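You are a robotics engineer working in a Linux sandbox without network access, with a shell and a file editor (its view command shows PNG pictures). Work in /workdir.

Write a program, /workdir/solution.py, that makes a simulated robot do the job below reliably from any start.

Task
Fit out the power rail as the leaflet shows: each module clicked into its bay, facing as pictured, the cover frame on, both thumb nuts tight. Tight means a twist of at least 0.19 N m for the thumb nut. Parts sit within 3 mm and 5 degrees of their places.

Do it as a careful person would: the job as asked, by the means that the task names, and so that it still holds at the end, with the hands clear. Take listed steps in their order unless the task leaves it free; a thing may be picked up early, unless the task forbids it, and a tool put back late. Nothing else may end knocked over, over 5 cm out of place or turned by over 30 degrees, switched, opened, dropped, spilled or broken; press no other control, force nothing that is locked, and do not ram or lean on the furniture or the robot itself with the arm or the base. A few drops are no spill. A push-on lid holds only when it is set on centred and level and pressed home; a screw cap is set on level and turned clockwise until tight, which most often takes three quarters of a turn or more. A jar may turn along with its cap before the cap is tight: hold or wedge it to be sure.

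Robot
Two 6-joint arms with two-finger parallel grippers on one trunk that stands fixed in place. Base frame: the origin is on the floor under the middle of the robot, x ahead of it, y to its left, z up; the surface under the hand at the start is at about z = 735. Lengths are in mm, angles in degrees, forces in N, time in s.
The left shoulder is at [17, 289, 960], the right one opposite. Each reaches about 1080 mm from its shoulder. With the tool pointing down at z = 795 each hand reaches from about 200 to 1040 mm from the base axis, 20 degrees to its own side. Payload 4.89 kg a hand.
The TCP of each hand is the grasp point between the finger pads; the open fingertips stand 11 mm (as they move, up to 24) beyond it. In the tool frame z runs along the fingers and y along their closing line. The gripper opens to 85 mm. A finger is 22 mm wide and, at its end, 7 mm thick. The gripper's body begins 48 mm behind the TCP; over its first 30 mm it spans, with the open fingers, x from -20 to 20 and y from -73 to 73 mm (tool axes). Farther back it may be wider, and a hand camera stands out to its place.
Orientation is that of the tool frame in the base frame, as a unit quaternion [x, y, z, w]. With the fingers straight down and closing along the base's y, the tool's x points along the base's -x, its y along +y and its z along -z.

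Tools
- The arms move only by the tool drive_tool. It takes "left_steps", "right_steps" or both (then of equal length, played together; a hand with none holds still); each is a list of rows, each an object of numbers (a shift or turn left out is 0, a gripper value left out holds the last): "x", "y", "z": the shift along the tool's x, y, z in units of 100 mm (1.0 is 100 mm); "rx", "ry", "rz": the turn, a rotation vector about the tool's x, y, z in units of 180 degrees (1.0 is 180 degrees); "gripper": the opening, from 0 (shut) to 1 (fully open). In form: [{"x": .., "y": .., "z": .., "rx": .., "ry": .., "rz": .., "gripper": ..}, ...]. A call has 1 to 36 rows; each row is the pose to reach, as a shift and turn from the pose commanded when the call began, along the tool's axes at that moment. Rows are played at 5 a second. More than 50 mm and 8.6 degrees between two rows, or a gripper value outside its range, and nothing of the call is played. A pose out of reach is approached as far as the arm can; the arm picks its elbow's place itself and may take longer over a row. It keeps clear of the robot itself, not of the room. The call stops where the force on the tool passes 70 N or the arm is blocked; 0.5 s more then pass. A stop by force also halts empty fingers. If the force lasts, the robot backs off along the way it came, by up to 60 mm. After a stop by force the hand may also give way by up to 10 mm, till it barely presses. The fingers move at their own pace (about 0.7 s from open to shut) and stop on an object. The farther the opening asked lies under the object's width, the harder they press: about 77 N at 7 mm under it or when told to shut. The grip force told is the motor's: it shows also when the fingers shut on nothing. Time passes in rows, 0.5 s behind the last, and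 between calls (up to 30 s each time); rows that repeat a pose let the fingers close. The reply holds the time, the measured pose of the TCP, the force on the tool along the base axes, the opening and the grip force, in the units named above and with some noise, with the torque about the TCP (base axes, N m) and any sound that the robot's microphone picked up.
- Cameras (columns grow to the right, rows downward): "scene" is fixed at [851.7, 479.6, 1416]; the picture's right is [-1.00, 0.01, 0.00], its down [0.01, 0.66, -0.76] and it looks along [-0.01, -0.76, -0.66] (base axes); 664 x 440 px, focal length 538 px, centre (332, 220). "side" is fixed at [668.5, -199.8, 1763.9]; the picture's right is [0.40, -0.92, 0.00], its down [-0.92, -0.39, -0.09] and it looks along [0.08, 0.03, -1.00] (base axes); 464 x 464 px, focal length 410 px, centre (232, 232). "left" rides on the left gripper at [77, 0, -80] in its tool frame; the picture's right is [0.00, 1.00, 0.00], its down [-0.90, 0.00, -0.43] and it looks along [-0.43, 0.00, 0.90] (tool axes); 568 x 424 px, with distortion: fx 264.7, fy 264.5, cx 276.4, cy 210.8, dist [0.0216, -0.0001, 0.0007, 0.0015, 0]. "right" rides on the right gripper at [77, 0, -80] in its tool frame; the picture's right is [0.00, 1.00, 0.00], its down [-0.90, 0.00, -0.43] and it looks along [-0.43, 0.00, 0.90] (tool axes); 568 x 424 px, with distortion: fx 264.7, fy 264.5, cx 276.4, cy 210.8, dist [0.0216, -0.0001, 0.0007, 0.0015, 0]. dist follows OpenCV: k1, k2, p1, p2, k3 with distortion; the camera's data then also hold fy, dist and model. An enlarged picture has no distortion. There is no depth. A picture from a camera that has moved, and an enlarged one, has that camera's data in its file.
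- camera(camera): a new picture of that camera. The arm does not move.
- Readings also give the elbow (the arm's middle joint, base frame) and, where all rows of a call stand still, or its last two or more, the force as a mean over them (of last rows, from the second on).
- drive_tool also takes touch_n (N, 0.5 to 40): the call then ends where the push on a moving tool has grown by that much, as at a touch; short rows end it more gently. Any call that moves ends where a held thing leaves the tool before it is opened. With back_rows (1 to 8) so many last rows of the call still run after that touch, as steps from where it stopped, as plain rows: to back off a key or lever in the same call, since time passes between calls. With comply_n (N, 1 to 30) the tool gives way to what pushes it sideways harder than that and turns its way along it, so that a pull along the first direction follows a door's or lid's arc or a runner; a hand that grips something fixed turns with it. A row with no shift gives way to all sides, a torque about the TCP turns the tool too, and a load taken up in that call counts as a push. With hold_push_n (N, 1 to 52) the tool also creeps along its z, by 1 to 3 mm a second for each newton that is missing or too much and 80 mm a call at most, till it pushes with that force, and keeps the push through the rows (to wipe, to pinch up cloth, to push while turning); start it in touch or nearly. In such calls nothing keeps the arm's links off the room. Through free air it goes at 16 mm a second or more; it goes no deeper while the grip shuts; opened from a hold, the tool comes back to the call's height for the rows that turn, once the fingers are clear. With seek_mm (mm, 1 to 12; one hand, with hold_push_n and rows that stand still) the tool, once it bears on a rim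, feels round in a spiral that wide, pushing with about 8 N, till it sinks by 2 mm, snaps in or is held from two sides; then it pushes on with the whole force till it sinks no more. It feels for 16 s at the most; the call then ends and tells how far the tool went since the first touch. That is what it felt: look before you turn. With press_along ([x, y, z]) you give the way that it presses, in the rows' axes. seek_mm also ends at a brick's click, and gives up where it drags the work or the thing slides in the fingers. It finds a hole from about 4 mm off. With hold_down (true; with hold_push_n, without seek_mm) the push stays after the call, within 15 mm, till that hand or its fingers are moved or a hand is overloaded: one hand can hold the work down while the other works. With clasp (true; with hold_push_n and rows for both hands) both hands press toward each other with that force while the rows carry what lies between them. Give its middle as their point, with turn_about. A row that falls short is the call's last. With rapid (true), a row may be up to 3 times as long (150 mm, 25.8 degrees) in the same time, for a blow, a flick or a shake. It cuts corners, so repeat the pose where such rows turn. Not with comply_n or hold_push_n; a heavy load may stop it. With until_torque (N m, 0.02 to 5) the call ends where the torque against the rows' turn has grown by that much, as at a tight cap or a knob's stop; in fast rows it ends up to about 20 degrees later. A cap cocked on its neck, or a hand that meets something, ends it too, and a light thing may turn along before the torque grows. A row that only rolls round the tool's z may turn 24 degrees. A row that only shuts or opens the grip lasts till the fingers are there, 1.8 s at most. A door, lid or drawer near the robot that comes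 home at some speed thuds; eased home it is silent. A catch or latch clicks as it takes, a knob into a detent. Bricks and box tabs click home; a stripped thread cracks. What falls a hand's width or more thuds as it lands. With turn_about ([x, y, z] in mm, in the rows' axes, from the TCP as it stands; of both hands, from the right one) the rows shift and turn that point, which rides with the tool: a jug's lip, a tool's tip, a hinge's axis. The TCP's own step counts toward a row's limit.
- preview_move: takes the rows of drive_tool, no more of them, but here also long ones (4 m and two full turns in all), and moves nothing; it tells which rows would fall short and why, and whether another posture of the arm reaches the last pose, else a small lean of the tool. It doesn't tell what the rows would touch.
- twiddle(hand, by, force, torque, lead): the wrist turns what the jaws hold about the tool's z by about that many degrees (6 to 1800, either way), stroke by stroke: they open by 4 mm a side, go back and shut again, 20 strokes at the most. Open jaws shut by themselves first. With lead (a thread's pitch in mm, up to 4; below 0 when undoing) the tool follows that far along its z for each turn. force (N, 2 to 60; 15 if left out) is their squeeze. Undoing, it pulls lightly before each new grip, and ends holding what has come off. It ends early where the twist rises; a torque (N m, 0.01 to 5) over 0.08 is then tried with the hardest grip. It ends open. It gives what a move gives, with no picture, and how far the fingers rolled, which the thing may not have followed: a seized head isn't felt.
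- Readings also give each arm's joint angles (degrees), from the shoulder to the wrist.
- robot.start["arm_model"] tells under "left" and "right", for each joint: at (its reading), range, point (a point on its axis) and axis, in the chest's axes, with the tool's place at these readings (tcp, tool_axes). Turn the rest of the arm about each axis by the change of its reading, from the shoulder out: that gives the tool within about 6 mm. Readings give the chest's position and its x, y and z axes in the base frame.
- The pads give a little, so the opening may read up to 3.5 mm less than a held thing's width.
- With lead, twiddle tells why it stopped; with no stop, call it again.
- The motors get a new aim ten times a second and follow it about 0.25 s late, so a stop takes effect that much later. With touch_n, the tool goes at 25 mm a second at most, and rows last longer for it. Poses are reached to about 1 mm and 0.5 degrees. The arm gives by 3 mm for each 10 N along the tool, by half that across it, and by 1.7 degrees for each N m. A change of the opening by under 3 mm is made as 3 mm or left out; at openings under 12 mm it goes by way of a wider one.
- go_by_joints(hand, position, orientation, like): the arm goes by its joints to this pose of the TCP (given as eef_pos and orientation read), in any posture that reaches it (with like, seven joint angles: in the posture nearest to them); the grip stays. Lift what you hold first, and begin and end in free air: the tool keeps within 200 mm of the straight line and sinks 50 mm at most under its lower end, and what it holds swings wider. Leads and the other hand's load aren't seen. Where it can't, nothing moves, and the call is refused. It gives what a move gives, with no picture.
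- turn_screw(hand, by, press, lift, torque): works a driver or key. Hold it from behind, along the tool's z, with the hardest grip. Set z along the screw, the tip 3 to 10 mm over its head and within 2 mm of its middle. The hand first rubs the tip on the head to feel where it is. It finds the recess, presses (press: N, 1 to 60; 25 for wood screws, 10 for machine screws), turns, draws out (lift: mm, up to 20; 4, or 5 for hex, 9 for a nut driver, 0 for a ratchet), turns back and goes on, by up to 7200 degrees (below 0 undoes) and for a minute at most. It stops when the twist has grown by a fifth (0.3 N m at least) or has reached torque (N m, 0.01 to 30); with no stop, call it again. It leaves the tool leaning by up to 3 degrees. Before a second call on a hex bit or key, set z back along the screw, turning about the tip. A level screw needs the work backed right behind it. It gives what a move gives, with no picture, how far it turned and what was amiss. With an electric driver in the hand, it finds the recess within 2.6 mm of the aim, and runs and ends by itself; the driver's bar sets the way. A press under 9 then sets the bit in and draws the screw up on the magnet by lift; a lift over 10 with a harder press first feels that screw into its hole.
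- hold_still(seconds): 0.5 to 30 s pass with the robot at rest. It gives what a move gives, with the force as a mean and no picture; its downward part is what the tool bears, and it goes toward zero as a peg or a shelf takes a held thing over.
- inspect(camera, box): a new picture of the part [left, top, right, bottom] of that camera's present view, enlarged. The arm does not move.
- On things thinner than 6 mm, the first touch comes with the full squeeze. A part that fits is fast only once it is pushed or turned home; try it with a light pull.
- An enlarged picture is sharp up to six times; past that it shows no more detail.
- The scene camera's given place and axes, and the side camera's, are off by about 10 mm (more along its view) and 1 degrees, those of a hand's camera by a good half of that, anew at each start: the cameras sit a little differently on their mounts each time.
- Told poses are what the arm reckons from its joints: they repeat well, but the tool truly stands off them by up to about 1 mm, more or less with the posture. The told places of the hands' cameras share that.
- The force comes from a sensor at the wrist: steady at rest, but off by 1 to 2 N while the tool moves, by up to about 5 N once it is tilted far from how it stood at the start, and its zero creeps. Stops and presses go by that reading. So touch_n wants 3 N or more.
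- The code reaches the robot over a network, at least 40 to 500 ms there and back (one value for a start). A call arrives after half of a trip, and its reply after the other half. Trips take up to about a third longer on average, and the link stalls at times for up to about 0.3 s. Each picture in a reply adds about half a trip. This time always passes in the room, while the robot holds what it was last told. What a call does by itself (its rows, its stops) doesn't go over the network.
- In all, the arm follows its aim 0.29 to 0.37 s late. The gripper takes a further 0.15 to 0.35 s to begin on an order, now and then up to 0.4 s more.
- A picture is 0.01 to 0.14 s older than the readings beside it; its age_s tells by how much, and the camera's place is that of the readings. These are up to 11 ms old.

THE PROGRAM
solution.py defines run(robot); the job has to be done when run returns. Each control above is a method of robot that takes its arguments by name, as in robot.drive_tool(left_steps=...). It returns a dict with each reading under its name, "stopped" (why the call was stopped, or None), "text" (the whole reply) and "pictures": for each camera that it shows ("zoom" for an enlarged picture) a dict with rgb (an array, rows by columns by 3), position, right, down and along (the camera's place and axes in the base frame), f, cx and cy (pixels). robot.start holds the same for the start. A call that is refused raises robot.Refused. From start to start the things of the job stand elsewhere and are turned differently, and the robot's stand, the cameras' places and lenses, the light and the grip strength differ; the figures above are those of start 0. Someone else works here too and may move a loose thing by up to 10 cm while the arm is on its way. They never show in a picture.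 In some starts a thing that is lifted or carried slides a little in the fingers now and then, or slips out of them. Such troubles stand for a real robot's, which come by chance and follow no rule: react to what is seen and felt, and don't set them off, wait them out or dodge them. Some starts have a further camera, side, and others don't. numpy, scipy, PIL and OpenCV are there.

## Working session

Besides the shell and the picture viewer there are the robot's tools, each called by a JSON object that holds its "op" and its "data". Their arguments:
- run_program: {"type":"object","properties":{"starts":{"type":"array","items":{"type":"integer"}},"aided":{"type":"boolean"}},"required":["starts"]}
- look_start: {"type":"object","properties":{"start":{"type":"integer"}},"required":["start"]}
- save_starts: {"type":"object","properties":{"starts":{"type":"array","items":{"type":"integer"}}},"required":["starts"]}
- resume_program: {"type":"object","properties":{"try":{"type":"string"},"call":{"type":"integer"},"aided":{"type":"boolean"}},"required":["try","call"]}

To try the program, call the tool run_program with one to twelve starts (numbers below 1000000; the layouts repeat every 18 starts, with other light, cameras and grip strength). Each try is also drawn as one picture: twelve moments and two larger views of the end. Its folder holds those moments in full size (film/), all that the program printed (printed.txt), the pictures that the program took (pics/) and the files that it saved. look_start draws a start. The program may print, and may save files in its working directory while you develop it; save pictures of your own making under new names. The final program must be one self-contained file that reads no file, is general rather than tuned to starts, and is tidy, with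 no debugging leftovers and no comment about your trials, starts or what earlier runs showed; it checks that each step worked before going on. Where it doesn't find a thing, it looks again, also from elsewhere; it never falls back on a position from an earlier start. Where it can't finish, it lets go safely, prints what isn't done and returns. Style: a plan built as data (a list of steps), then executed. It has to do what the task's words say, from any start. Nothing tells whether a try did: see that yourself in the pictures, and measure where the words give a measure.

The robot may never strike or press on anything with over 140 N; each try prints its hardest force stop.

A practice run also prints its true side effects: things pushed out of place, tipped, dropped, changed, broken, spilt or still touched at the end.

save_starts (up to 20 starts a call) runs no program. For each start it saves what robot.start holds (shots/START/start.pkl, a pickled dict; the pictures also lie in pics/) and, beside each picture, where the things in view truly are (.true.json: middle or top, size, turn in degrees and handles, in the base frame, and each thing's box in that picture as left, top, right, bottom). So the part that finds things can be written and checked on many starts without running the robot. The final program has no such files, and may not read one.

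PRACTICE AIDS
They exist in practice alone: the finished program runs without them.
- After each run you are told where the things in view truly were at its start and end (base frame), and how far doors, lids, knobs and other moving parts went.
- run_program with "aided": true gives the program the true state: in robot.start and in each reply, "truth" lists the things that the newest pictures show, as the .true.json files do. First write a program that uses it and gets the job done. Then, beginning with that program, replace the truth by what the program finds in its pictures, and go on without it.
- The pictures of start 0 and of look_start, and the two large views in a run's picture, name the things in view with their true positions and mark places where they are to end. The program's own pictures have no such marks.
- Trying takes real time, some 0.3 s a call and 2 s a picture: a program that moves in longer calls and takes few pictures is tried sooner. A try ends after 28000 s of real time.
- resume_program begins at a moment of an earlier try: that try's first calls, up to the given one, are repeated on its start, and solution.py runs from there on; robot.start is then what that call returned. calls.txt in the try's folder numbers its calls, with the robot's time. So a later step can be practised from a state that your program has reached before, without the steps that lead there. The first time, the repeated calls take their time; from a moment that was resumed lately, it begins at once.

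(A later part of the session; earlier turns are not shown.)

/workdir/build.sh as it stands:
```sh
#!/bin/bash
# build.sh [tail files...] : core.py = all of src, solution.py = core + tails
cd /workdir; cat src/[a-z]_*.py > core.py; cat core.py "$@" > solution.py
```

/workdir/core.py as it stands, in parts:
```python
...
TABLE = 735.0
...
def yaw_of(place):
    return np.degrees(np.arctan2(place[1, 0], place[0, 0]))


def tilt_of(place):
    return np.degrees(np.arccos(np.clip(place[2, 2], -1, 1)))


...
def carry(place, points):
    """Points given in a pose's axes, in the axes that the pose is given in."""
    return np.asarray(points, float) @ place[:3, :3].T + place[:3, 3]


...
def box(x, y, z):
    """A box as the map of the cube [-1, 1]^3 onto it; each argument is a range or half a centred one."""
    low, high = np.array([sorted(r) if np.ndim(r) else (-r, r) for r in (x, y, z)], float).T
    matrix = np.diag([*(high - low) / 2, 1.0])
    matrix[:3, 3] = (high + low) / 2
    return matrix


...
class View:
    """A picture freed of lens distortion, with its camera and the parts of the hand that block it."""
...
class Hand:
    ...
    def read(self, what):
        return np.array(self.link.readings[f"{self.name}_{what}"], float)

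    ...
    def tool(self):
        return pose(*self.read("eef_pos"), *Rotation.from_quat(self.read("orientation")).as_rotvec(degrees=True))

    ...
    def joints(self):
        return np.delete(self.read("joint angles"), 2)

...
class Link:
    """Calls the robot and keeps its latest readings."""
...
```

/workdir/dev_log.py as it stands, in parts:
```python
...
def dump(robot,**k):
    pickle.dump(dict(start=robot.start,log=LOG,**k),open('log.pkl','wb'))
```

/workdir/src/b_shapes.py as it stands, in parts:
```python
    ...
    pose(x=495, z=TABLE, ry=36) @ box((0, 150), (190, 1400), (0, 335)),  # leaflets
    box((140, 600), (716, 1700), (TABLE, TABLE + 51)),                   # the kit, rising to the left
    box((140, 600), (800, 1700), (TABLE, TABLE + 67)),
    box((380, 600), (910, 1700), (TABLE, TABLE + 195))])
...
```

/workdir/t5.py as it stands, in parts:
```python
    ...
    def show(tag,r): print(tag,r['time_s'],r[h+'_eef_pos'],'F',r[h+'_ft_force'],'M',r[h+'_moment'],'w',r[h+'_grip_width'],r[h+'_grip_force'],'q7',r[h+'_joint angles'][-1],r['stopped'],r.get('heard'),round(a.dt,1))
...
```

View /workdir/v/kit2.png

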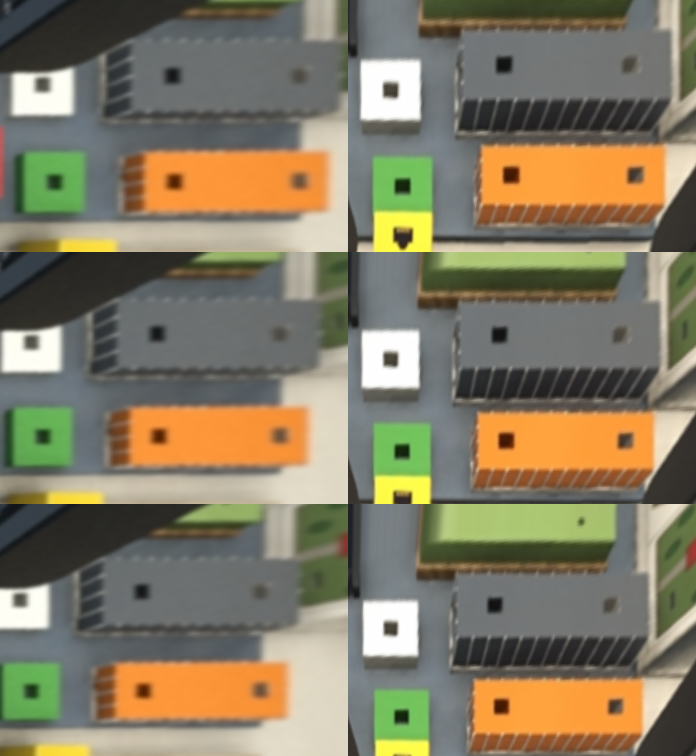

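```bash
cd /workdir && python3 - <<'E'
p='src/b_shapes.py'; s=open(p).read()
s=s.replace('''    box((140, 600), (716, 1700), (TABLE, TABLE + 51)),                   # the kit, rising to the left
''','''    box((140, 600), (716, 1700), (TABLE, TABLE + 36)),                   # the kit, rising to the left
    box((140, 245), (730, 1700), (TABLE, TABLE + 51)),
''')
open(p,'w').write(s)
E
cat > dev_run.py <<'E'


# ---- development only
import pickle, time, traceback
LOG=[]; TAG=['']; OUT=open('dev.txt','w'); N=[0]; CELL=[None]
def note(*a):
    print(f"[{N[0]} {CELL[0].link.readings.get('time_s',0):.0f}s]" if CELL[0] else '',*a,file=OUT,flush=True)
_view_init=View.__init__
def _vi(self,picture,hand=None):
    _view_init(self,picture,hand)
    if hand is not None:
        p=dict(picture); p['rgb']=cv2.imencode('.png',p['rgb'],[cv2.IMWRITE_PNG_COMPRESSION,1])[1]
        c=CELL[0]; self.n=N[0]
        LOG.append(dict(picture=p,hand=hand.name,n=N[0],readings={k:v for k,v in hand.link.readings.items() if k not in('pictures','text','truth','arm_model')},err=hand.mount_error.copy(),truth=getattr(hand.link,'truth',None),tag=TAG[0],state=state(c)))
View.__init__=_vi
def state(c):
    return dict(desk=c.desk,mat=c.mat and c.mat.place,rail=c.rail and c.rail.place,home=c.rail_home,loose=[(t.kind,t.place) for t in c.loose],fitted=[(t.kind,s) for t,s in c.fitted],main=c.main.name,
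      hands={h.name:dict(err=h.mount_error,cal=h.calibrated,held=h.held and (h.held.kind,c.loose.index(h.held) if h.held in c.loose else -1),hold=h.hold,span=h.span) for h in c.hands})
_call=Link.call
def _c(self,control,**a):
    r=_call(self,control,**a); N[0]+=1
    if r.get('pictures') and r.get('truth'): self.truth=r['truth']
    opts={k:(np.round(v,2).tolist()) for k,v in a.items() if k not in('left_steps','right_steps','camera','box')}
    side='left' if 'left_steps' in a else 'right'
    if 'left_eef_pos' in r and (opts or r.get('stopped') or r.get('heard')):
        note('   ',side[0],opts,'->',r[side+'_eef_pos'],'F',r[side+'_ft_force'],'M',r[side+'_moment'],'w',r[side+'_grip_width'],r.get('stopped') or '',r.get('heard') or '', ' | '.join(l for l in r['text'].split('\n') if ':' not in l[:25])[:300])
    return r
Link.call=_c
def versus(kind,place):
    T=[t for t in getattr(CELL[0].link,'truth',None) or () if {'rail':'power rail','frame':'cover frame','nut':'thumb nut'}.get(kind,kind+' ') in t['name'] and (kind in('rail','frame','nut') or 'module' in t['name'])]
    mid=carry(place,(0,0,13)) if kind=='rail' else place[:3,3]
    if not T: return f'{kind} at {mid.round(1)} yaw {yaw_of(place):.1f} tilt {tilt_of(place):.1f}'
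    t=min(T,key=lambda t:norm(mid-t['centre']))
    return f"{kind} at {mid.round(1)} err {(mid-t['centre']).round(1)} yaw {yaw_of(place):.1f}/{t['yaw']} tilt {tilt_of(place):.1f}/{t['tilt']}"
def wrap(name,after):
    f=globals()[name]
    def g(*a,**k):
        try: r=f(*a,**k)
        except Retry as e:
            note(name,'RETRY',e); raise
        m=after(r,*a,**k)
        if m: note(name,m)
        return r
    globals()[name]=g
_fit=fit; SH=[0]
def fit(*a,**k):
    r=_fit(*a,**k); SH[0]=r[1]; return r
_bf=best_fit
def best_fit(*a,**k):
    r=_bf(*a,**k); SH[0]=r[1]; return r
wrap('examine',lambda r,c,t,*a:versus(t.kind,t.place))
wrap('track',lambda r,c,v,t,*a:versus(t.kind,t.place)+f' sh {SH[0]:.2f}')
wrap('check_hold',lambda r,c,h,*a:versus(h.held.kind,h.tool@h.hold)+f' sh {SH[0]:.2f} w {h.read("grip_width")}')
wrap('standing',lambda r,c,h,t,s,*a:f'{r:.1f} sh {SH[0]:.2f} '+versus(t.kind,c.rail.place@s))
wrap('survey',lambda r,c,*a:'\n      '.join(['']+[versus(t.kind,t.place) for t in [c.rail,*c.loose]]))
wrap('take',lambda r,c,t,h,g,*a:f'{t.kind} {h.name} lean {180-tilt_of(h.tool):.0f} cost {g.cost} w {h.read("grip_width")}/{g.width} j {h.joints.round()}')
wrap('release',lambda r,h,*a:'ok')
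_attempt=attempt
def attempt(cell,name,*a):
    CELL[0]=cell; TAG[0]=name; note('=====',name)
    STATES.append((N[0],name,state(cell)))
    return _attempt(cell,name,*a)
STATES=[]
_run=run
def run(robot):
    try: _run(robot)
    except Exception:
        traceback.print_exc(); note(traceback.format_exc())
    finally:
        note('cpu',time.process_time())
        pickle.dump(dict(start=robot.start,log=LOG,states=STATES),open('log.pkl','wb'))
E
./build.sh dev_run.py; python3 k19.py 14 | cut -c1-250; python3 -c "import solution"; rm -f dev.txt
```

```text
14 9s rail [-45.   0.] 12 r0.9/0/0 w58 (red r1.7/11/15) red r0.7/0/0 (whi l6.9/30/30) whi r0.7/0/0 whi r0.7/0/0 (blu r11.0/38/38) blu r0.7/0/0 yel r1.5/15/0 gre r0.7/0/0 (fra r7.2/15/15) fra r0.5/0/0 nut l2.7/8/7 nut r0.2/0/0 back r0.9/0/0 0
```

{"op": "run_program", "data": {"starts": [4,0,5,15,16,8], "aided": true}}

```text
start 4: the program ran to its end; ended at 1101 s after 550 calls; force stops 0; side effects: none; picture: runs/010_start4/film.png
truly, at the start (base frame, mm): power rail middle [923.0, -265.0, 772.0], turned -90.0 degrees; cover frame middle [1033.0, -265.0, 750.0], turned -90.0 degrees; red switch module middle [831.0, -253.0, 762.0], turned 11.0 degrees; white outlet module middle [796.0, -30.0, 762.0], turned 35.0 degrees; white outlet module middle [928.0, -562.0, 754.0], turned -127.0 degrees; blue charger module middle [668.0, -200.0, 754.0], turned -97.0 degrees; yellow network module middle [737.0, -236.0, 760.0], turned 129.0 degrees; green video module middle [990.0, -30.0, 762.0], turned -29.0 degrees; thumb nut middle [673.0, -141.0, 743.0], turned 72.0 degrees; thumb nut middle [724.0, -479.0, 743.0], turned -78.0 degrees; red porch middle [788.0, 62.0, 761.0], turned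 -90.0 degrees; mast middle [783.0, 133.0, 768.0], turned 0.0 degrees; site sign middle [818.0, 195.0, 762.0], turned -90.0 degrees; model tree middle [818.0, 265.0, 769.0], turned -90.0 degrees; white roof middle [856.0, 133.0, 748.0], turned -90.0 degrees; green roof middle [866.0, 52.0, 748.0], turned -90.0 degrees
truly, at the end (base frame, mm): power rail middle [919.0, -256.0, 772.0], turned -82.0 degrees; cover frame middle [920.0, -257.0, 782.0], turned 98.0 degrees; red switch module middle [904.0, -137.0, 774.0], turned -82.0 degrees; white outlet module middle [910.0, -185.0, 774.0], turned -82.0 degrees; white outlet module middle [916.0, -232.0, 775.0], turned -82.0 degrees; blue charger module middle [923.0, -280.0, 774.0], turned -83.0 degrees; yellow network module middle [929.0, -327.0, 775.0], turned -83.0 degrees; green video module middle [935.0, -375.0, 774.0], turned -83.0 degrees; thumb nut middle [673.0, -141.0, 743.0], turned 72.0 degrees; thumb nut middle [724.0, -479.0, 743.0], turned -78.0 degrees; orange bridge storey middle [1003.0, 50.0, 753.0], turned 0.0 degrees; green roof middle [866.0, 52.0, 748.0], turned -90.0 degrees; beige work board middle [919.0, -265.0, 739.0], turned -90.0 degrees; red porch middle [788.0, 62.0, 761.0], turned -90.0 degrees; grey podium middle [996.0, 133.0, 755.0], turned 0.0 degrees; power rail leaflet middle [1189.0, -265.0, 868.0], turned -90.0 degrees
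click in the green video module: the green module didn't click home
put on the cover frame: the rail part is no longer where it was
put on the cover frame: the frame doesn't lie on the rail
put on the cover frame: no frame part is in sight
put on the cover frame: the rail is not in sight
put on the cover frame: no frame part is in sight
Not done: put on the cover frame; tighten the first thumb nut; tighten the second thumb nut; put the rail back; take the hands away

start 0: the program ran to its end; ended at 1486 s after 666 calls; force stops 0; side effects: none; picture: runs/010_start0/film.png
truly, at the start (base frame, mm): power rail middle [923.0, -165.0, 772.0], turned -90.0 degrees; cover frame middle [1033.0, -165.0, 750.0], turned -90.0 degrees; red switch module middle [667.0, -238.0, 754.0], turned -70.0 degrees; white outlet module middle [811.0, -27.0, 762.0], turned -96.0 degrees; white outlet module middle [975.0, -420.0, 762.0], turned -81.0 degrees; blue charger module middle [734.0, -380.0, 759.0], turned -125.0 degrees; yellow network module middle [865.0, 81.0, 762.0], turned -1.0 degrees; green video module middle [750.0, 61.0, 762.0], turned 108.0 degrees; thumb nut middle [757.0, -159.0, 751.0], turned 2.0 degrees; thumb nut middle [814.0, -486.0, 743.0], turned -24.0 degrees; red porch middle [788.0, 162.0, 761.0], turned -90.0 degrees; mast middle [783.0, 233.0, 768.0], turned 0.0 degrees; green roof middle [866.0, 152.0, 748.0], turned -90.0 degrees; site sign middle [818.0, 295.0, 762.0], turned -90.0 degrees; white roof middle [856.0, 233.0, 748.0], turned -90.0 degrees; model tree middle [818.0, 365.0, 769.0], turned -90.0 degrees
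truly, at the end (base frame, mm): power rail middle [890.0, -159.0, 772.0], turned -76.0 degrees; cover frame middle [890.0, -159.0, 782.0], turned 104.0 degrees; red switch module middle [862.0, -42.0, 774.0], turned -77.0 degrees; white outlet module middle [873.0, -89.0, 774.0], turned -77.0 degrees; white outlet module middle [885.0, -136.0, 774.0], turned -77.0 degrees; blue charger module middle [896.0, -182.0, 774.0], turned -77.0 degrees; yellow network module middle [907.0, -229.0, 774.0], turned -77.0 degrees; green video module middle [919.0, -276.0, 774.0], turned -77.0 degrees; thumb nut middle [758.0, -159.0, 751.0], turned 2.0 degrees; thumb nut middle [814.0, -486.0, 743.0], turned -24.0 degrees; green roof middle [866.0, 152.0, 748.0], turned -90.0 degrees; orange bridge storey middle [1003.0, 150.0, 753.0], turned 0.0 degrees; red porch middle [788.0, 162.0, 761.0], turned -90.0 degrees; beige work board middle [919.0, -165.0, 739.0], turned -90.0 degrees; white roof middle [856.0, 233.0, 748.0], turned -90.0 degrees; grey podium middle [996.0, 233.0, 755.0], turned 0.0 degrees
click in the second white outlet module: something is under the white part
click in the second white outlet module: the right hand was stopped as it rose
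click in the second white outlet module: the fingers didn't close on the white part
click in the blue charger module: the blue module didn't click home
put on the cover frame: the rail part is no longer where it was
put on the cover frame: the frame doesn't lie on the rail
put on the cover frame: no frame part is in sight
put on the cover frame: no frame part is in sight
put on the cover frame: no frame part is in sight
Not done: put on the cover frame; tighten the first thumb nut; tighten the second thumb nut; put the rail back; take the hands away

start 5: the program ran to its end; ended at 1744 s after 700 calls; force stops 0; side effects: rail nut0 on the floor; picture: runs/010_start5/film.png
truly, at the start (base frame, mm): power rail middle [920.0, -107.0, 772.0], turned 87.0 degrees; cover frame middle [1033.0, -165.0, 750.0], turned -90.0 degrees; red switch module middle [722.0, -434.0, 758.0], turned -8.0 degrees; white outlet module middle [798.0, 78.0, 762.0], turned -1.0 degrees; white outlet module middle [819.0, -184.0, 762.0], turned -114.0 degrees; blue charger module middle [822.0, -255.0, 762.0], turned 11.0 degrees; yellow network module middle [701.0, -134.0, 754.0], turned -162.0 degrees; green video module middle [808.0, -66.0, 762.0], turned -61.0 degrees; thumb nut middle [648.0, 44.0, 743.0], turned -135.0 degrees; thumb nut middle [897.0, -382.0, 751.0], turned 165.0 degrees; red porch middle [788.0, 162.0, 761.0], turned -90.0 degrees; mast middle [783.0, 233.0, 768.0], turned 0.0 degrees; site sign middle [818.0, 295.0, 762.0], turned -90.0 degrees; green roof middle [866.0, 152.0, 748.0], turned -90.0 degrees; white roof middle [856.0, 233.0, 748.0], turned -90.0 degrees
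truly, at the end (base frame, mm): power rail middle [837.0, -154.0, 772.0], turned 90.0 degrees; cover frame middle [837.0, -154.0, 782.0], turned -91.0 degrees; red switch module middle [836.0, -274.0, 774.0], turned 90.0 degrees; white outlet module middle [837.0, -178.0, 774.0], turned 90.0 degrees; white outlet module middle [836.0, -226.0, 774.0], turned 90.0 degrees; blue charger module middle [837.0, -130.0, 774.0], turned 90.0 degrees; yellow network module middle [837.0, -82.0, 774.0], turned 90.0 degrees; green video module middle [838.0, -34.0, 774.0], turned 90.0 degrees; thumb nut middle [348.0, 138.0, 15.0], turned -98.0 degrees; thumb nut middle [835.0, -314.0, 802.0], turned -126.0 degrees; red porch middle [788.0, 162.0, 761.0], turned -90.0 degrees; mast middle [783.0, 233.0, 768.0], turned 0.0 degrees; green roof middle [866.0, 152.0, 748.0], turned -90.0 degrees; white roof middle [856.0, 233.0, 748.0], turned -90.0 degrees; site sign middle [818.0, 295.0, 762.0], turned -90.0 degrees; beige work board middle [919.0, -165.0, 739.0], turned -90.0 degrees
click in the green video module: the green part is no longer where it was
put on the cover frame: the right hand was stopped as it rose
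tighten the first thumb nut: the nut isn't tight
tighten the first thumb nut: the nut part is no longer where it was
tighten the first thumb nut: the nut part met something over its seat
tighten the first thumb nut: the nut part met something over its seat
tighten the first thumb nut: the right hand was stopped as it rose
Not done: tighten the first thumb nut; tighten the second thumb nut; put the rail back; take the hands away

start 15: the program ran to its end; ended at 891 s after 481 calls; force stops 0; side effects: none; picture: runs/010_start15/film.png
truly, at the start (base frame, mm): power rail middle [840.0, 465.0, 772.0], turned -45.0 degrees; cover frame middle [918.0, 543.0, 750.0], turned -45.0 degrees; red switch module middle [869.0, 260.0, 762.0], turned -71.0 degrees; white outlet module middle [626.0, 593.0, 762.0], turned -136.0 degrees; white outlet module middle [1067.0, 234.0, 754.0], turned 152.0 degrees; blue charger module middle [825.0, 134.0, 754.0], turned 173.0 degrees; yellow network module middle [653.0, 370.0, 758.0], turned -122.0 degrees; green video module middle [783.0, 396.0, 762.0], turned -151.0 degrees; thumb nut middle [693.0, 304.0, 743.0], turned -28.0 degrees; thumb nut middle [763.0, 219.0, 743.0], turned 125.0 degrees; red porch middle [513.0, 601.0, 761.0], turned -45.0 degrees; mast middle [460.0, 648.0, 768.0], turned 45.0 degrees; green roof middle [576.0, 649.0, 748.0], turned -45.0 degrees; white roof middle [511.0, 699.0, 748.0], turned -45.0 degrees; site sign middle [441.0, 716.0, 762.0], turned -45.0 degrees; model tree middle [391.0, 766.0, 769.0], turned -45.0 degrees
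truly, at the end (base frame, mm): power rail middle [841.0, 464.0, 772.0], turned -46.0 degrees; cover frame middle [841.0, 465.0, 782.0], turned 134.0 degrees; red switch module middle [757.0, 550.0, 774.0], turned -46.0 degrees; white outlet module middle [790.0, 516.0, 774.0], turned -46.0 degrees; white outlet module middle [824.0, 481.0, 774.0], turned -46.0 degrees; blue charger module middle [857.0, 447.0, 774.0], turned -46.0 degrees; yellow network module middle [891.0, 413.0, 774.0], turned -46.0 degrees; green video module middle [924.0, 378.0, 774.0], turned -46.0 degrees; thumb nut middle [693.0, 304.0, 743.0], turned -28.0 degrees; thumb nut middle [763.0, 219.0, 743.0], turned 125.0 degrees; green roof middle [576.0, 649.0, 748.0], turned -45.0 degrees; red porch middle [513.0, 601.0, 761.0], turned -45.0 degrees; orange bridge storey middle [674.0, 745.0, 753.0], turned 45.0 degrees; white roof middle [511.0, 699.0, 748.0], turned -45.0 degrees; grey podium middle [610.0, 798.0, 755.0], turned 45.0 degrees; mast middle [460.0, 648.0, 768.0], turned 45.0 degrees
click in the green video module: the left hand was stopped as it rose
click in the green video module: the left hand was stopped on its way: stopped in row 5 (left hand): the held thing left the tool; the commanded pose is now the measured one
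put on the cover frame: the frame doesn't lie on the rail
put on the cover frame: the rail is not in sight
put on the cover frame: the rail is not in sight
put on the cover frame: the rail is not in sight
put on the cover frame: the rail is not in sight
Not done: put on the cover frame; tighten the first thumb nut; tighten the second thumb nut; put the rail back; take the hands away

start 16: the program ran to its end; ended at 1700 s after 715 calls; force stops 0; side effects: none; picture: runs/010_start16/film.png
truly, at the start (base frame, mm): power rail middle [923.0, -165.0, 772.0], turned -90.0 degrees; cover frame middle [1033.0, -165.0, 750.0], turned -90.0 degrees; red switch module middle [801.0, -104.0, 762.0], turned 69.0 degrees; white outlet module middle [850.0, 59.0, 762.0], turned 179.0 degrees; white outlet module middle [657.0, -199.0, 754.0], turned -169.0 degrees; blue charger module middle [999.0, -488.0, 754.0], turned 178.0 degrees; yellow network module middle [684.0, -46.0, 754.0], turned -98.0 degrees; green video module middle [996.0, 57.0, 762.0], turned -150.0 degrees; thumb nut middle [786.0, 46.0, 751.0], turned -22.0 degrees; thumb nut middle [734.0, -309.0, 747.0], turned 87.0 degrees; red porch middle [788.0, 162.0, 761.0], turned -90.0 degrees; mast middle [783.0, 233.0, 768.0], turned 0.0 degrees; site sign middle [818.0, 295.0, 762.0], turned -90.0 degrees
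truly, at the end (base frame, mm): power rail middle [882.0, -214.0, 772.0], turned -89.0 degrees; cover frame middle [882.0, -214.0, 782.0], turned -89.0 degrees; red switch module middle [880.0, -94.0, 774.0], turned -89.0 degrees; white outlet module middle [881.0, -142.0, 775.0], turned -89.0 degrees; white outlet module middle [882.0, -190.0, 775.0], turned -89.0 degrees; blue charger module middle [883.0, -238.0, 774.0], turned -88.0 degrees; yellow network module middle [884.0, -286.0, 774.0], turned -89.0 degrees; green video module middle [885.0, -334.0, 774.0], turned -88.0 degrees; thumb nut middle [787.0, 46.0, 751.0], turned -22.0 degrees; thumb nut middle [734.0, -309.0, 747.0], turned 87.0 degrees; green roof middle [866.0, 152.0, 748.0], turned -90.0 degrees; red porch middle [788.0, 162.0, 761.0], turned -90.0 degrees; orange bridge storey middle [1003.0, 150.0, 753.0], turned 0.0 degrees; white roof middle [856.0, 233.0, 748.0], turned -90.0 degrees; mast middle [783.0, 233.0, 768.0], turned 0.0 degrees; grey podium middle [996.0, 233.0, 755.0], turned 0.0 degrees
click in the blue charger module: the right hand was stopped as it rose
click in the blue charger module: the right hand was stopped on its way: stopped in row 13 (right hand): the held thing left the tool; the commanded pose is now the measured one
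click in the blue charger module: no blue part is in sight
click in the blue charger module: the right hand was stopped on its way: stopped in row 11 (right hand): the held thing left the tool; the commanded pose is now the measured one
click in the yellow network module: the rail part is no longer where it was
put on the cover frame: something is under the frame part
put on the cover frame: the frame doesn't lie on the rail
put on the cover frame: the rail is not in sight
put on the cover frame: the rail is not in sight
put on the cover frame: no frame part is in sight
Not done: put on the cover frame; tighten the first thumb nut; tighten the second thumb nut; put the rail back; take the hands away

start 8: the program ran to its end; ended at 1677 s after 715 calls; force stops 0; side effects: none; picture: runs/010_start8/film.png
truly, at the start (base frame, mm): power rail middle [923.0, -165.0, 772.0], turned -90.0 degrees; cover frame middle [1040.0, -267.0, 750.0], turned -92.0 degrees; red switch module middle [813.0, -195.0, 762.0], turned -36.0 degrees; white outlet module middle [1015.0, 26.0, 762.0], turned 38.0 degrees; white outlet module middle [682.0, -227.0, 754.0], turned -119.0 degrees; blue charger module middle [988.0, -505.0, 754.0], turned 163.0 degrees; yellow network module middle [765.0, -43.0, 762.0], turned -177.0 degrees; green video module middle [878.0, -381.0, 762.0], turned -95.0 degrees; thumb nut middle [855.0, 66.0, 751.0], turned 131.0 degrees; thumb nut middle [709.0, -94.0, 743.0], turned -136.0 degrees; red porch middle [788.0, 162.0, 761.0], turned -90.0 degrees; mast middle [783.0, 233.0, 768.0], turned 0.0 degrees; beige work board middle [918.0, -165.0, 739.0], turned -90.0 degrees; site sign middle [818.0, 295.0, 762.0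], turned -90.0 degrees; green roof middle [866.0, 152.0, 748.0], turned -90.0 degrees; white roof middle [856.0, 233.0, 748.0], turned -90.0 degrees
truly, at the end (base frame, mm): power rail middle [881.0, -149.0, 772.0], turned -80.0 degrees; cover frame middle [881.0, -150.0, 782.0], turned 100.0 degrees; red switch module middle [860.0, -31.0, 774.0], turned -80.0 degrees; white outlet module middle [868.0, -78.0, 774.0], turned -80.0 degrees; white outlet module middle [876.0, -126.0, 774.0], turned -80.0 degrees; blue charger module middle [885.0, -173.0, 774.0], turned -80.0 degrees; yellow network module middle [893.0, -220.0, 774.0], turned -80.0 degrees; green video module middle [901.0, -268.0, 774.0], turned -80.0 degrees; thumb nut middle [853.0, 8.0, 802.0], turned -108.0 degrees; thumb nut middle [853.0, 9.0, 818.0], turned 54.0 degrees; green roof middle [866.0, 152.0, 748.0], turned -90.0 degrees; red porch middle [788.0, 162.0, 761.0], turned -90.0 degrees; beige work board middle [919.0, -166.0, 739.0], turned -90.0 degrees; orange bridge storey middle [1003.0, 150.0, 753.0], turned 0.0 degrees; white roof middle [856.0, 233.0, 748.0], turned -90.0 degrees; mast middle [783.0, 233.0, 768.0], turned 0.0 degrees
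click in the first white outlet module: the rail part is no longer where it was
tighten the first thumb nut: the nut isn't tight
tighten the first thumb nut: the nut part met something over its seat
tighten the first thumb nut: the nut part met something over its seat
tighten the first thumb nut: the nut part met something over its seat
tighten the first thumb nut: the nut part met something over its seat
Not done: tighten the first thumb nut; tighten the second thumb nut; put the rail back; take the hands away
```

```bash
cd /workdir && cut -c1-230 runs/010_start4/dev.txt | sed -n 1,75p
```

```text
[0 0s] ===== find the rail and the parts
[30 59s] survey 
      rail at [ 923.  -264.5  772.1] err [0.  0.5 0.1] yaw 90.0/-90.0 tilt 0.0/0
      frame at [1033.5 -264.6  750. ] err [0.5 0.4 0. ] yaw 90.0/-90.0 tilt 0.0/0
      white at [796.  -29.7 762.1] err [0.  0.3 0.1] yaw 34.6/35.0 tilt 0.0/0
      yellow at [ 737.2 -235.8  760. ] err [0.2 0.2 0. ] yaw 128.1/129.0 tilt 13.2/13
      red at [ 830.8 -252.7  762.4] err [-0.2  0.3  0.4] yaw 11.1/11.0 tilt 0.0/0
      blue at [ 667.6 -199.3  754.1] err [-0.4  0.7  0.1] yaw -97.4/-97.0 tilt 0.0/0
      white at [ 927.7 -562.2  754. ] err [-0.3 -0.2 -0. ] yaw -127.3/-127.0 tilt 0.0/0
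      green at [990.6 -29.8 762.2] err [0.6 0.2 0.2] yaw -28.0/-29.0 tilt 0.0/0
      nut at [ 673.4 -140.5  743. ] err [ 0.4  0.5 -0. ] yaw 9.4/72.0 tilt 0.0/0
      nut at [ 724.  -478.4  743. ] err [-0.   0.6  0. ] yaw -53.0/-78.0 tilt 0.0/0
[41 93s] ===== bring the rail within reach
[44 105s] track rail at [ 923.1 -264.8  772.2] err [0.1 0.2 0.2] yaw -90.0/-90.0 tilt 0.2/0 sh 0.90
[46 110s]     r {'touch_n': 10} -> [923.0, -265.1, 774.6] F [0.3, -0.1, 0.1] M [0.03, 0.06, 0.01] w 70.5   right joints allow a turn about the tool's z of: [80.0, -260.0]
[50 116s] take rail right lean 1 cost 0 w 58.0/58 j [  1.  66.  40. 107.  90.  91.]
[54 124s]     r {'touch_n': 20} -> [916.9, -279.8, 784.9] F [0.5, 0.4, -18.5] M [-0.06, 0.07, 0.01] w 58.0   right joints allow a turn about the tool's z of: [90.0, -250.0]
[55 126s]     r {'touch_n': 14} -> [917.4, -279.3, 774.8] F [-1.6, 0.1, -15.9] M [0.0, -0.01, -0.01] w 58.0 stopped in row 10 (right hand): the force on the tool changed by as much as was asked; the commanded pose now lies on the 
[57 131s] release ok
[59 134s] track rail at [ 917.2 -279.2  772. ] err [ 0.2 -0.2 -0. ] yaw -81.6/-82.0 tilt 0.1/0 sh 1.00
[59 134s] ===== click in the red switch module
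[63 142s] examine red at [ 831.3 -252.9  761.7] err [ 0.3  0.1 -0.3] yaw 11.4/11.0 tilt 0.0/0
[65 146s] track red at [ 831.4 -252.9  761.7] err [ 0.4  0.1 -0.3] yaw 11.2/11.0 tilt 0.0/0 sh 1.00
[67 151s]     r {'touch_n': 10} -> [831.2, -252.9, 786.6] F [0.4, -0.3, 0.3] M [0.04, 0.08, 0.0] w 56.3   right joints allow a turn about the tool's z of: [180.0, -160.0]
[71 157s] take red right lean 0 cost 0.2 w 44.1/44 j [  2.  52.  67. 119.  90.  -9.]
[73 159s] check_hold red at [ 831.8 -253.1  834. ] err [ 0.8 -0.1  0. ] yaw 11.1/11.0 tilt 0.2/0 sh 0.99 w 44.1
[75 164s] check_hold red at [ 899.7 -159.9  833.8] err [-0.3  0.1 -0.2] yaw -81.4/-81.0 tilt 0.5/0 sh 0.93 w 44.1
[75 164s] track rail at [ 917.3 -278.8  771.9] err [ 0.3  0.2 -0.1] yaw -81.6/-82.0 tilt 0.2/0 sh 0.95
[77 168s]     r {'touch_n': 6} -> [899.9, -160.3, 824.0] F [0.2, 0.2, -0.3] M [-0.05, 0.04, 0.01] w 44.1   right joints allow a turn about the tool's z of: [80.0, -260.0]
[81 172s] check_hold red at [ 899.9 -160.9  798.3] err [-0.1 -0.9 -0.7] yaw -81.6/-81.0 tilt 0.0/0 sh 0.99 w 44.1
[81 172s] track rail at [ 917.3 -279.3  771.9] err [ 0.3 -0.3 -0.1] yaw -81.7/-82.0 tilt 0.3/0 sh 0.90
[85 178s]     r {'touch_n': 4} -> [899.6, -160.3, 816.0] F [1.2, 0.8, -2.5] M [-0.08, 0.09, 0.03] w 44.1 stopped in row 6 (right hand): the force on the tool changed by as much as was asked; the commanded pose now lies on the row'
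[86 182s]     r {'hold_push_n': 20, 'press_along': [0.0, -0.01, 1.0], 'seek_mm': 2.5} -> [900.1, -160.1, 804.5] F [-0.3, 0.3, 0.3] M [-0.03, 0.14, 0.04] w 44.1 stopped in row 12 (right hand): it sank and bears again, or is held fr
[87 185s]     r {'hold_push_n': 50, 'press_along': [0.0, 0.0, 1.0]} -> [900.4, -160.1, 804.2] F [-13.9, -3.5, 50.5] M [-0.06, 0.48, 0.03] w 44.1   right joints allow a turn about the tool's z of: [80.0, -260.0]
[89 189s] release ok
[90 189s] standing 0.4 sh 0.93 red at [ 900.  -160.6  773.6] err [-0.  -0.6 -0.4] yaw -81.7/-82.0 tilt 0.3/0
[90 189s] ===== click in the first white outlet module
[94 197s] examine white at [796.2 -29.8 761.9] err [ 0.2  0.2 -0.1] yaw 34.6/35.0 tilt 0.0/0
[96 200s] track white at [796.4 -29.6 761.9] err [ 0.4  0.4 -0.1] yaw 34.5/35.0 tilt 0.0/0 sh 1.00
[98 206s]     r {'touch_n': 10} -> [795.8, -29.6, 786.4] F [0.4, 0.1, -0.2] M [-0.02, 0.05, 0.04] w 56.3   right joints allow a turn about the tool's z of: [190.0, -160.0]
[102 212s] take white right lean 1 cost 0.2 w 44.1/44 j [ 19.  58.  55. 114.  90. -16.]
[104 214s] check_hold white at [796.6 -30.1 834.9] err [-0.4 -0.1 -0.1] yaw 34.5/35.0 tilt 0.5/0 sh 0.99 w 44.1
[106 219s] check_hold white at [ 906.4 -207.3  833.7] err [ 0.4  0.7 -0.3] yaw -81.6/-81.0 tilt 0.3/1 sh 0.98 w 44.1
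[106 219s] track rail at [ 917.7 -278.6  771.8] err [-0.3  0.4 -0.2] yaw -81.7/-82.0 tilt 0.3/0 sh 0.96
[108 223s]     r {'touch_n': 6} -> [906.4, -207.6, 822.8] F [0.5, -0.2, 0.0] M [0.02, 0.06, 0.04] w 44.1   right joints allow a turn about the tool's z of: [80.0, -260.0]
[112 227s] check_hold white at [ 907.3 -207.7  798.8] err [ 0.3 -0.7  0.8] yaw -82.0/-82.0 tilt 2.0/1 sh 0.98 w 44.1
[112 227s] track rail at [ 917.4 -278.5  771.9] err [-0.6  0.5 -0.1] yaw -81.7/-82.0 tilt 0.4/0 sh 0.89
[116 232s] check_hold white at [ 907.5 -207.4  799.2] err [ 0.5 -0.4  1.2] yaw -81.6/-81.0 tilt 1.4/3 sh 0.88 w 44.1
[116 232s] track rail at [ 917.6 -278.5  772. ] err [-0.4  0.5  0. ] yaw -81.7/-82.0 tilt 0.5/0 sh 0.87
[120 236s] check_hold white at [ 907.4 -209.   796.2] err [ 0.4 -2.  -1.8] yaw -81.4/-81.0 tilt 2.1/4 sh 0.81 w 44.1
[120 236s] track rail at [ 917.7 -278.6  772.1] err [-0.3  0.4  0.1] yaw -81.7/-82.0 tilt 0.5/0 sh 0.81
[124 241s] check_hold white at [ 907.2 -205.8  802.7] err [ 0.2 -0.8  1.7] yaw -82.0/-82.0 tilt 2.1/2 sh 0.89 w 44.1
[124 241s] track rail at [ 917.9 -278.4  772.2] err [-0.1  0.6  0.2] yaw -81.7/-82.0 tilt 0.5/0 sh 0.89
[128 247s]     r {'touch_n': 4} -> [907.2, -208.7, 817.9] F [-0.4, 0.0, -0.3] M [-0.02, 0.08, 0.01] w 44.1 stopped in row 5 (right hand): the force on the tool changed by as much as was asked; the commanded pose now lies on the ro
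[129 253s]     r {'hold_push_n': 20, 'press_along': [-0.07, -0.01, 1.0], 'seek_mm': 2.5} -> [907.8, -210.2, 805.4] F [-0.4, 0.2, 1.2] M [-0.07, 0.02, 0.02] w 44.1 stopped in row 12 (right hand): it sank and bears again, or is held
[130 256s]     r {'hold_push_n': 50, 'press_along': [-0.06, -0.0, 1.0]} -> [908.1, -209.3, 798.2] F [-11.9, 3.4, 48.0] M [-0.46, 0.59, 0.03] w 44.1  snap right joints allow a turn about the tool's z of: [90.0, -260.0]
[132 261s] release ok
[133 261s] standing 0.9 sh 0.90 white at [ 907.5 -207.1  774.2] err [-0.5  0.9  0.2] yaw -81.7/-82.0 tilt 0.5/0
[133 261s] ===== click in the second white outlet module
[137 269s] examine white at [ 927.5 -562.4  753.8] err [-0.5 -0.4 -0.2] yaw -127.1/-127.0 tilt 0.0/0
[139 274s] track white at [ 927.6 -562.2  753.8] err [-0.4 -0.2 -0.2] yaw -126.9/-127.0 tilt 0.0/0 sh 0.95
[141 280s]     r {'touch_n': 10} -> [923.5, -558.5, 767.2] F [0.5, -0.2, -0.7] M [0.02, 0.04, 0.07] w 56.3   right joints allow a turn about the tool's z of: [150.0, -190.0]
[145 286s] take white right lean 23 cost 0 w 44.1/44 j [-16.  59.  65. 146.  98.  20.]
[147 288s] check_hold white at [ 927.8 -562.5  834.2] err [-0.2  0.5  0.2] yaw -127.1/-127.0 tilt 0.0/0 sh 0.95 w 44.1
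[149 291s] check_hold white at [ 843.8 -482.8  833.3] err [-0.2  0.2  0.3] yaw -90.1/-90.0 tilt 0.3/0 sh 0.97 w 44.1
[151 297s]     r {'touch_n': 4} -> [838.1, -482.8, 775.0] F [0.3, 0.4, -0.2] M [0.01, 0.01, 0.05] w 44.1 stopped in row 21 (right hand): the force on the tool changed by as much as was asked; the commanded pose now lies on the row
[153 301s] release ok
[157 309s] examine white at [ 844.3 -482.5  761.8] err [ 0.3  0.5 -0.2] yaw -90.2/-90.0 tilt 0.0/0
[159 312s] track white at [ 844.3 -482.5  761.7] err [ 0.3  0.5 -0.3] yaw -90.2/-90.0 tilt 0.0/0 sh 0.93
[161 318s]     r {'touch_n': 10} -> [844.2, -482.8, 787.6] F [0.5, 0.3, 0.0] M [-0.04, 0.09, 0.03] w 56.3   right joints allow a turn about the tool's z of: [280.0, -70.0]
[164 322s] take white right lean 0 cost 0.2 w 44.1/44 j [ -14.   52.   68.  120.   90. -104.]
[166 324s] check_hold white at [ 843.9 -482.5  833.5] err [-0.1  0.5  0.5] yaw -90.2/-90.0 tilt 0.3/0 sh 0.99 w 44.1
[168 327s] check_hold white at [ 913.6 -255.   835.1] err [0.6 0.  0.1] yaw -81.5/-82.0 tilt 0.9/1 sh 0.90 w 44.1
[168 327s] track rail at [ 918.1 -279.4  772.2] err [ 0.1 -0.4  0.2] yaw -81.8/-82.0 tilt 0.5/0 sh 0.97
[170 332s]     r {'touch_n': 6} -> [915.2, -256.4, 823.9] F [0.3, 0.0, -0.8] M [-0.02, 0.06, 0.03] w 44.1   right joints allow a turn about the tool's z of: [270.0, -80.0]
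```

```bash
cd /workdir && cat > show.sh <<'E'
#!/bin/bash
# show.sh run from to
sed -E "s/(right|left) joints allow[^|]*//; s/stopped in row ([0-9]+) \((right|left) hand\)/STOP\1/; s/the force on the tool changed by as much as was asked/touch/; s/; the commanded pose [a-z' ]*//; s/'press_along': \[[^]]*\],? ?//; s/\.0,/,/g; s/  +/ /g" runs/$1/dev.txt | awk -v a=$2 -v b=$3 '{if(match($0,/^\[[0-9]+ /)){n=substr($0,2,RLENGTH-2)+0} if(n>=a&&n<=b)print}' | cut -c1-${4:-260}
E
chmod +x show.sh; ./show.sh 010_start4 85 87 600; ./show.sh 010_start4 172 420 | grep -v "examine\|release ok\|'touch_n': 10\|track rail"
```

```text
[85 178s] r {'touch_n': 4} -> [899.6, -160.3, 816.0] F [1.2, 0.8, -2.5] M [-0.08, 0.09, 0.03] w 44.1 STOP6: touch, as far along as the tool got | stopped in row 6 (right hand): the force on the tool changed by as much as was asked; the commanded pose now lies on the row's line, as far along as the tool got
[86 182s] r {'hold_push_n': 20, 'seek_mm': 2.5} -> [900.1, -160.1, 804.5] F [-0.3, 0.3, 0.3] M [-0.03, 0.14, 0.04] w 44.1 STOP12: it sank and bears again, or is held from two sides| the right tool went since the first touch: [0.3, -0.1, -9.5] | stopped in row 12 (right hand): it sank and bears again, or is held from two sides; the commanded pose is now the measured one
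[87 185s] r {'hold_push_n': 50, } -> [900.4, -160.1, 804.2] F [-13.9, -3.5, 50.5] M [-0.06, 0.48, 0.03] w 44.1 
[174 336s] check_hold white at [ 914.7 -256.4 798.7] err [-0.3 -0.4 -0.3] yaw -81.6/-82.0 tilt 0.9/1 sh 0.96 w 44.1
[178 342s] r {'touch_n': 4} -> [914.3, -255.6, 811.3] F [0.2, -0.1, -1.9] M [0.01, 0.09, -0.04] w 44.1 STOP8: touch, as far along as the tool got | stopped in row 8 (right hand): the force on the tool changed by as much as was asked; the commanded pose now lie
[179 345s] r {'hold_push_n': 50, } -> [914.9, -255.5, 798.7] F [-10.2, -0.4, 50.9] M [0.14, 0.74, 0.01] w 44.1 snap 
[182 350s] standing -0.1 sh 0.88 white at [ 914.7 -255.7 774.3] err [-0.3 -0.7 0.3] yaw -81.8/-82.0 tilt 0.5/0
[182 350s] ===== click in the blue charger module
[188 362s] track blue at [ 667.8 -199. 753.7] err [-0.2 1. -0.3] yaw -97.4/-97.0 tilt 0.0/0 sh 1.00
[194 374s] take blue right lean 0 cost 0.2 w 44.1/44 j [ 8. 37. 98. 135. 90. -74.]
[196 376s] check_hold blue at [ 667.5 -199.8 833.1] err [0.5 0.2 0.1] yaw -97.4/-97.0 tilt 0.2/0 sh 0.98 w 44.1
[198 379s] check_hold blue at [ 920.5 -304.1 833.4] err [-0.5 -0.1 -0.6] yaw -82.3/-82.0 tilt 0.5/0 sh 0.96 w 44.1
[200 384s] r {'touch_n': 6} -> [921.9, -302.4, 825.4] F [0.3, -0.3, -0.6] M [0.05, 0.06, 0.02] w 44.1 
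[204 388s] check_hold blue at [ 922.1 -303.9 799.8] err [ 0.1 0.1 -0.2] yaw -81.8/-82.0 tilt 0.6/0 sh 0.94 w 44.1
[208 394s] r {'touch_n': 4} -> [921.5, -302.4, 813.4] F [0.4, 0.3, -0.7] M [0.07, 0.09, 0.02] w 44.1 STOP6: touch, as far along as the tool got | stopped in row 6 (right hand): the force on the tool changed by as much as was asked; the commanded pose now lies 
[209 397s] r {'hold_push_n': 50, } -> [921.6, -301.9, 799.0] F [-10.1, 3.1, 49.3] M [-0.01, 1.06, 0.0] w 44.1 snap 
[212 402s] standing -0.3 sh 0.93 blue at [ 921.7 -303.2 774.4] err [-0.3 -0.2 0.4] yaw -81.8/-82.0 tilt 0.5/0
[212 402s] ===== click in the yellow network module
[218 418s] track yellow at [ 737.2 -235.8 759.3] err [ 0.2 0.2 -0.7] yaw 128.2/128.0 tilt 12.4/13 sh 1.00
[224 430s] take yellow right lean 12 cost 0.2 w 44.1/44 j [ 5. 40. 98. 149. 92. 56.]
[226 432s] check_hold yellow at [ 727.4 -245.1 840.5] err [ 0.4 -0.1 0.5] yaw 127.9/128.0 tilt 12.0/13 sh 0.98 w 44.1
[228 438s] check_hold yellow at [ 928.3 -350.6 829.4] err [ 0.3 0.4 -0.6] yaw -81.7/-82.0 tilt 1.6/2 sh 0.94 w 44.1
[230 442s] r {'touch_n': 6} -> [929.1, -351.9, 828.0] F [1, -0.2, -0.5] M [0.04, 0.14, 0.01] w 44.1 
[234 446s] check_hold yellow at [ 929. -350.9 799.3] err [0. 0.1 0.3] yaw -82.1/-82.0 tilt 0.5/0 sh 0.95 w 44.1
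[238 453s] r {'touch_n': 4} -> [928.5, -352, 815.2] F [1, -0.2, -1.5] M [0.03, 0.07, -0.05] w 44.1 STOP8: touch, as far along as the tool got | stopped in row 8 (right hand): the force on the tool changed by as much as was asked; the commanded pose now lies on
[239 456s] r {'hold_push_n': 50, } -> [929.3, -351.8, 801.9] F [-9.4, 1.1, 50.0] M [0.16, 0.75, 0.06] w 44.1 snap 
[242 460s] standing -0.1 sh 0.97 yellow at [ 929.1 -350.5 774.4] err [0.1 0.5 0.4] yaw -81.8/-82.0 tilt 0.8/0
[242 460s] ===== click in the green video module
[251 485s] track green at [990.4 -29.8 761.9] err [-0.6 0.2 -0.1] yaw -28.8/-29.0 tilt 0.0/0 sh 0.91
[257 497s] take green right lean 38 cost 0 w 44.1/44 j [ 8. 79. 28. 132. 61. 133.]
[259 499s] check_hold green at [991.1 -28.8 833.3] err [0.1 0.2 0.3] yaw -29.0/-29.0 tilt 0.9/0 sh 0.98 w 44.1
[261 502s] check_hold green at [843.9 -43.3 834.7] err [-0.1 0.7 0.7] yaw -0.1/0.0 tilt 0.2/1 sh 1.00 w 44.1
[263 508s] r {'touch_n': 4} -> [844.2, -52.2, 773.9] F [0.7, 0, 1.4] M [0.03, 0.1, 0.02] w 44.1 STOP21: touch, as far along as the tool got | stopped in row 21 (right hand): the force on the tool changed by as much as was asked; the commanded pose now lies on 
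[271 524s] track green at [844.2 -43.7 761.5] err [ 0.2 0.3 -0.5] yaw 0.3/0.0 tilt 0.0/0 sh 0.99
[277 536s] take green right lean 0 cost 0.2 w 44.1/44 j [ 17. 65. 42. 107. 90. 16.]
[279 538s] check_hold green at [844.9 -44.4 835.4] err [ 0.9 -0.4 -0.6] yaw 0.6/1.0 tilt 0.2/0 sh 1.00 w 44.1
[281 542s] check_hold green at [ 934.3 -398.1 832.5] err [ 0.3 -0.1 -0.5] yaw -81.9/-82.0 tilt 0.8/1 sh 0.98 w 44.1
[283 546s] r {'touch_n': 6} -> [936.7, -396.3, 823.2] F [0.8, -0.2, -1.0] M [0.03, 0.14, 0.02] w 44.1 
[287 550s] check_hold green at [ 935.9 -399.2 797.5] err [-0.1 -1.2 -1.5] yaw -81.4/-81.0 tilt 0.9/1 sh 0.94 w 44.1
[291 554s] check_hold green at [ 937. -399. 797.] err [ 0. -2. -3.] yaw -81.4/-81.0 tilt 0.7/1 sh 0.82 w 44.1
[295 559s] check_hold green at [ 935.9 -395. 799.7] err [-0.1 -0. -1.3] yaw -81.6/-81.0 tilt 14.6/2 sh 0.83 w 44.1
[297 562s] r {'touch_n': 6} -> [936.9, -403.7, 822.0] F [1.2, -0.6, -0.3] M [-0.04, 0.18, 0.05] w 44.1 
[301 566s] check_hold green at [ 936.2 -396.4 799.8] err [0.2 1.6 0.8] yaw -81.7/-82.0 tilt 8.9/17 sh 0.80 w 44.1
[305 572s] r {'touch_n': 4} -> [937.1, -401.6, 818.4] F [0.7, -0.5, -0.5] M [0.06, 0.25, 0.04] w 44.1 STOP4: touch, as far along as the tool got | stopped in row 4 (right hand): the force on the tool changed by as much as was asked; the commanded pose now lies
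[306 590s] r {'hold_push_n': 20, 'seek_mm': 2.5} -> [935.5, -401.7, 810.5] F [-4.8, 2.4, 8.4] M [0.02, 0.23, 0.76] w 44.1 | the right tool went since the first touch: [-1.4, 0.5, -1.7]
[307 593s] r {'hold_push_n': 50, } -> [935.3, -401.6, 808.8] F [-15.5, 2.3, 48.8] M [0.03, 0.33, 0.63] w 44.1 
[326 620s] survey 
 rail at [ 918.2 -278.9 772.5] err [0.2 1.1 0.5] yaw -82.1/-82.0 tilt 0.6/0
 frame at [1034.2 -264.6 750.1] err [0.2 0.4 0.1] yaw 90.0/-90.0 tilt 0.0/0
 green at [ 935.3 -399.9 785.8] err [0.3 0.1 0.8] yaw -82.4/-82.0 tilt 6.0/7
 nut at [ 673.1 -140.4 743.1] err [0.1 0.6 0.1] yaw -109.0/72.0 tilt 0.0/0
 nut at [ 724.6 -478.2 743. ] err [ 0.6 0.8 -0. ] yaw -116.9/-78.0 tilt 0.0/0
[332 644s] track green at [ 934.9 -399.8 784.7] err [-0.1 0.2 -0.3] yaw -82.4/-82.0 tilt 6.7/7 sh 0.85
[338 655s] take green right lean 7 cost 0.2 w 44.1/44 j [-10. 66. 36. 100. 84. 72.]
[340 657s] check_hold green at [ 934.9 -399.8 836.3] err [-0.1 0.2 -0.7] yaw -82.1/-82.0 tilt 4.8/5 sh 0.96 w 44.1
[342 658s] check_hold green at [ 934.6 -397.6 834.5] err [-0.4 0.4 -0.5] yaw -82.0/-82.0 tilt 0.6/1 sh 1.00 w 44.1
[344 663s] r {'touch_n': 6} -> [934.6, -400.3, 824.0] F [0.8, -0.5, -0.8] M [0.06, 0.1, 0.04] w 44.1 
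[348 667s] check_hold green at [ 934.1 -399.9 798.9] err [ 0.1 0.1 -0.1] yaw -82.2/-82.0 tilt 0.9/1 sh 0.85 w 44.1
[352 671s] check_hold green at [ 934.4 -398.6 798.2] err [ 0.4 -0.6 -0.8] yaw -82.2/-82.0 tilt 0.5/0 sh 1.00 w 44.1
[356 677s] r {'touch_n': 4} -> [934.8, -400.1, 816.5] F [0.5, 0, -0.3] M [0.04, 0.22, 0.01] w 44.1 STOP5: touch, as far along as the tool got | stopped in row 5 (right hand): the force on the tool changed by as much as was asked; the commanded pose now lies on
[357 680s] r {'hold_push_n': 20, 'seek_mm': 2.5} -> [934.4, -399.9, 803.9] F [0.9, -0.2, 0.9] M [0.02, 0.2, 0.0] w 44.1 STOP12: it sank and bears again, or is held from two sides| the right tool went since the first touch: [-0.1, 0.3, -11.8] | stopped in row 1
[358 684s] r {'hold_push_n': 50, } -> [934.7, -399.5, 798.2] F [-9.9, 0.6, 49.2] M [0.09, 0.84, 0.06] w 44.1 snap 
[361 688s] standing 0.1 sh 1.00 green at [ 934.7 -398.8 773.3] err [-0.3 -0.8 -0.7] yaw -82.2/-82.0 tilt 0.8/0
[361 688s] ===== put on the cover frame
[368 705s] track frame at [1034.3 -264.7 750. ] err [ 0.3 0.3 -0. ] yaw 89.8/-90.0 tilt 0.0/0 sh 0.97
[374 717s] take frame right lean 15 cost 1.2 w 32.8/32.5 j [ -9. 75. 28. 118. 88. -8.]
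[376 719s] check_hold frame at [1034.2 -265.5 822.4] err [1.2 0.5 0.4] yaw 89.8/-90.0 tilt 0.4/0 sh 0.94 w 32.8
[378 722s] check_hold frame at [ 797.7 -262. 821.4] err [ 0.7 -0. -0.6] yaw 89.9/-90.0 tilt 0.2/0 sh 0.98 w 32.8
[380 729s] r {'touch_n': 4} -> [785, -423.1, 772.2] F [1.4, -0.2, -0.3] M [-0.12, 0.2, 0.06] w 32.8 STOP21: touch, as far along as the tool got | stopped in row 21 (right hand): the force on the tool changed by as much as was asked; the commanded pose now lies
[388 743s] track frame at [ 795.9 -264.1 749.9] err [-0.1 -0.1 -0.1] yaw 90.1/-90.0 tilt 0.1/0 sh 0.98
[394 755s] take frame right lean 0 cost 0 w 58.0/58 j [ -4. 48. 79. 126. 90. -94.]
[396 757s] check_hold frame at [ 795.9 -263.8 822.5] err [-0.1 0.2 -0.5] yaw 90.2/-90.0 tilt 0.3/0 sh 0.97 w 58.0
[399 764s] check_hold frame at [ 916.9 -279.8 824.2] err [-0.1 0.2 0.2] yaw -82.5/98.0 tilt 0.8/0 sh 0.96 w 58.0
[399 764s] track RETRY the rail part is no longer where it was
[402 776s] r {'touch_n': 5} -> [797.1, -338.8, 766.2] F [0.8, 0.2, 0.7] M [-0.14, 0.38, -0.12] w 58.0 STOP21: touch, as far along as the tool got | stopped in row 21 (right hand): the force on the tool changed by as much as was asked; the commanded pose now li
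[420 802s] survey 
 rail at [ 922.5 -255.1 772.4] err [ 0.5 -0.1 0.4] yaw -81.4/-81.0 tilt 0.0/0
 frame at [ 796.3 -263.7 750.4] err [0.3 0.3 0.4] yaw 90.4/-90.0 tilt 0.0/0
 nut at [ 673.2 -141.1 743. ] err [ 0.2 -0.1 0. ] yaw 108.8/72.0 tilt 0.0/0
 nut at [ 724.2 -478.5 742.9] err [ 0.2 0.5 -0.1] yaw -142.0/-78.0 tilt 0.0/0
```

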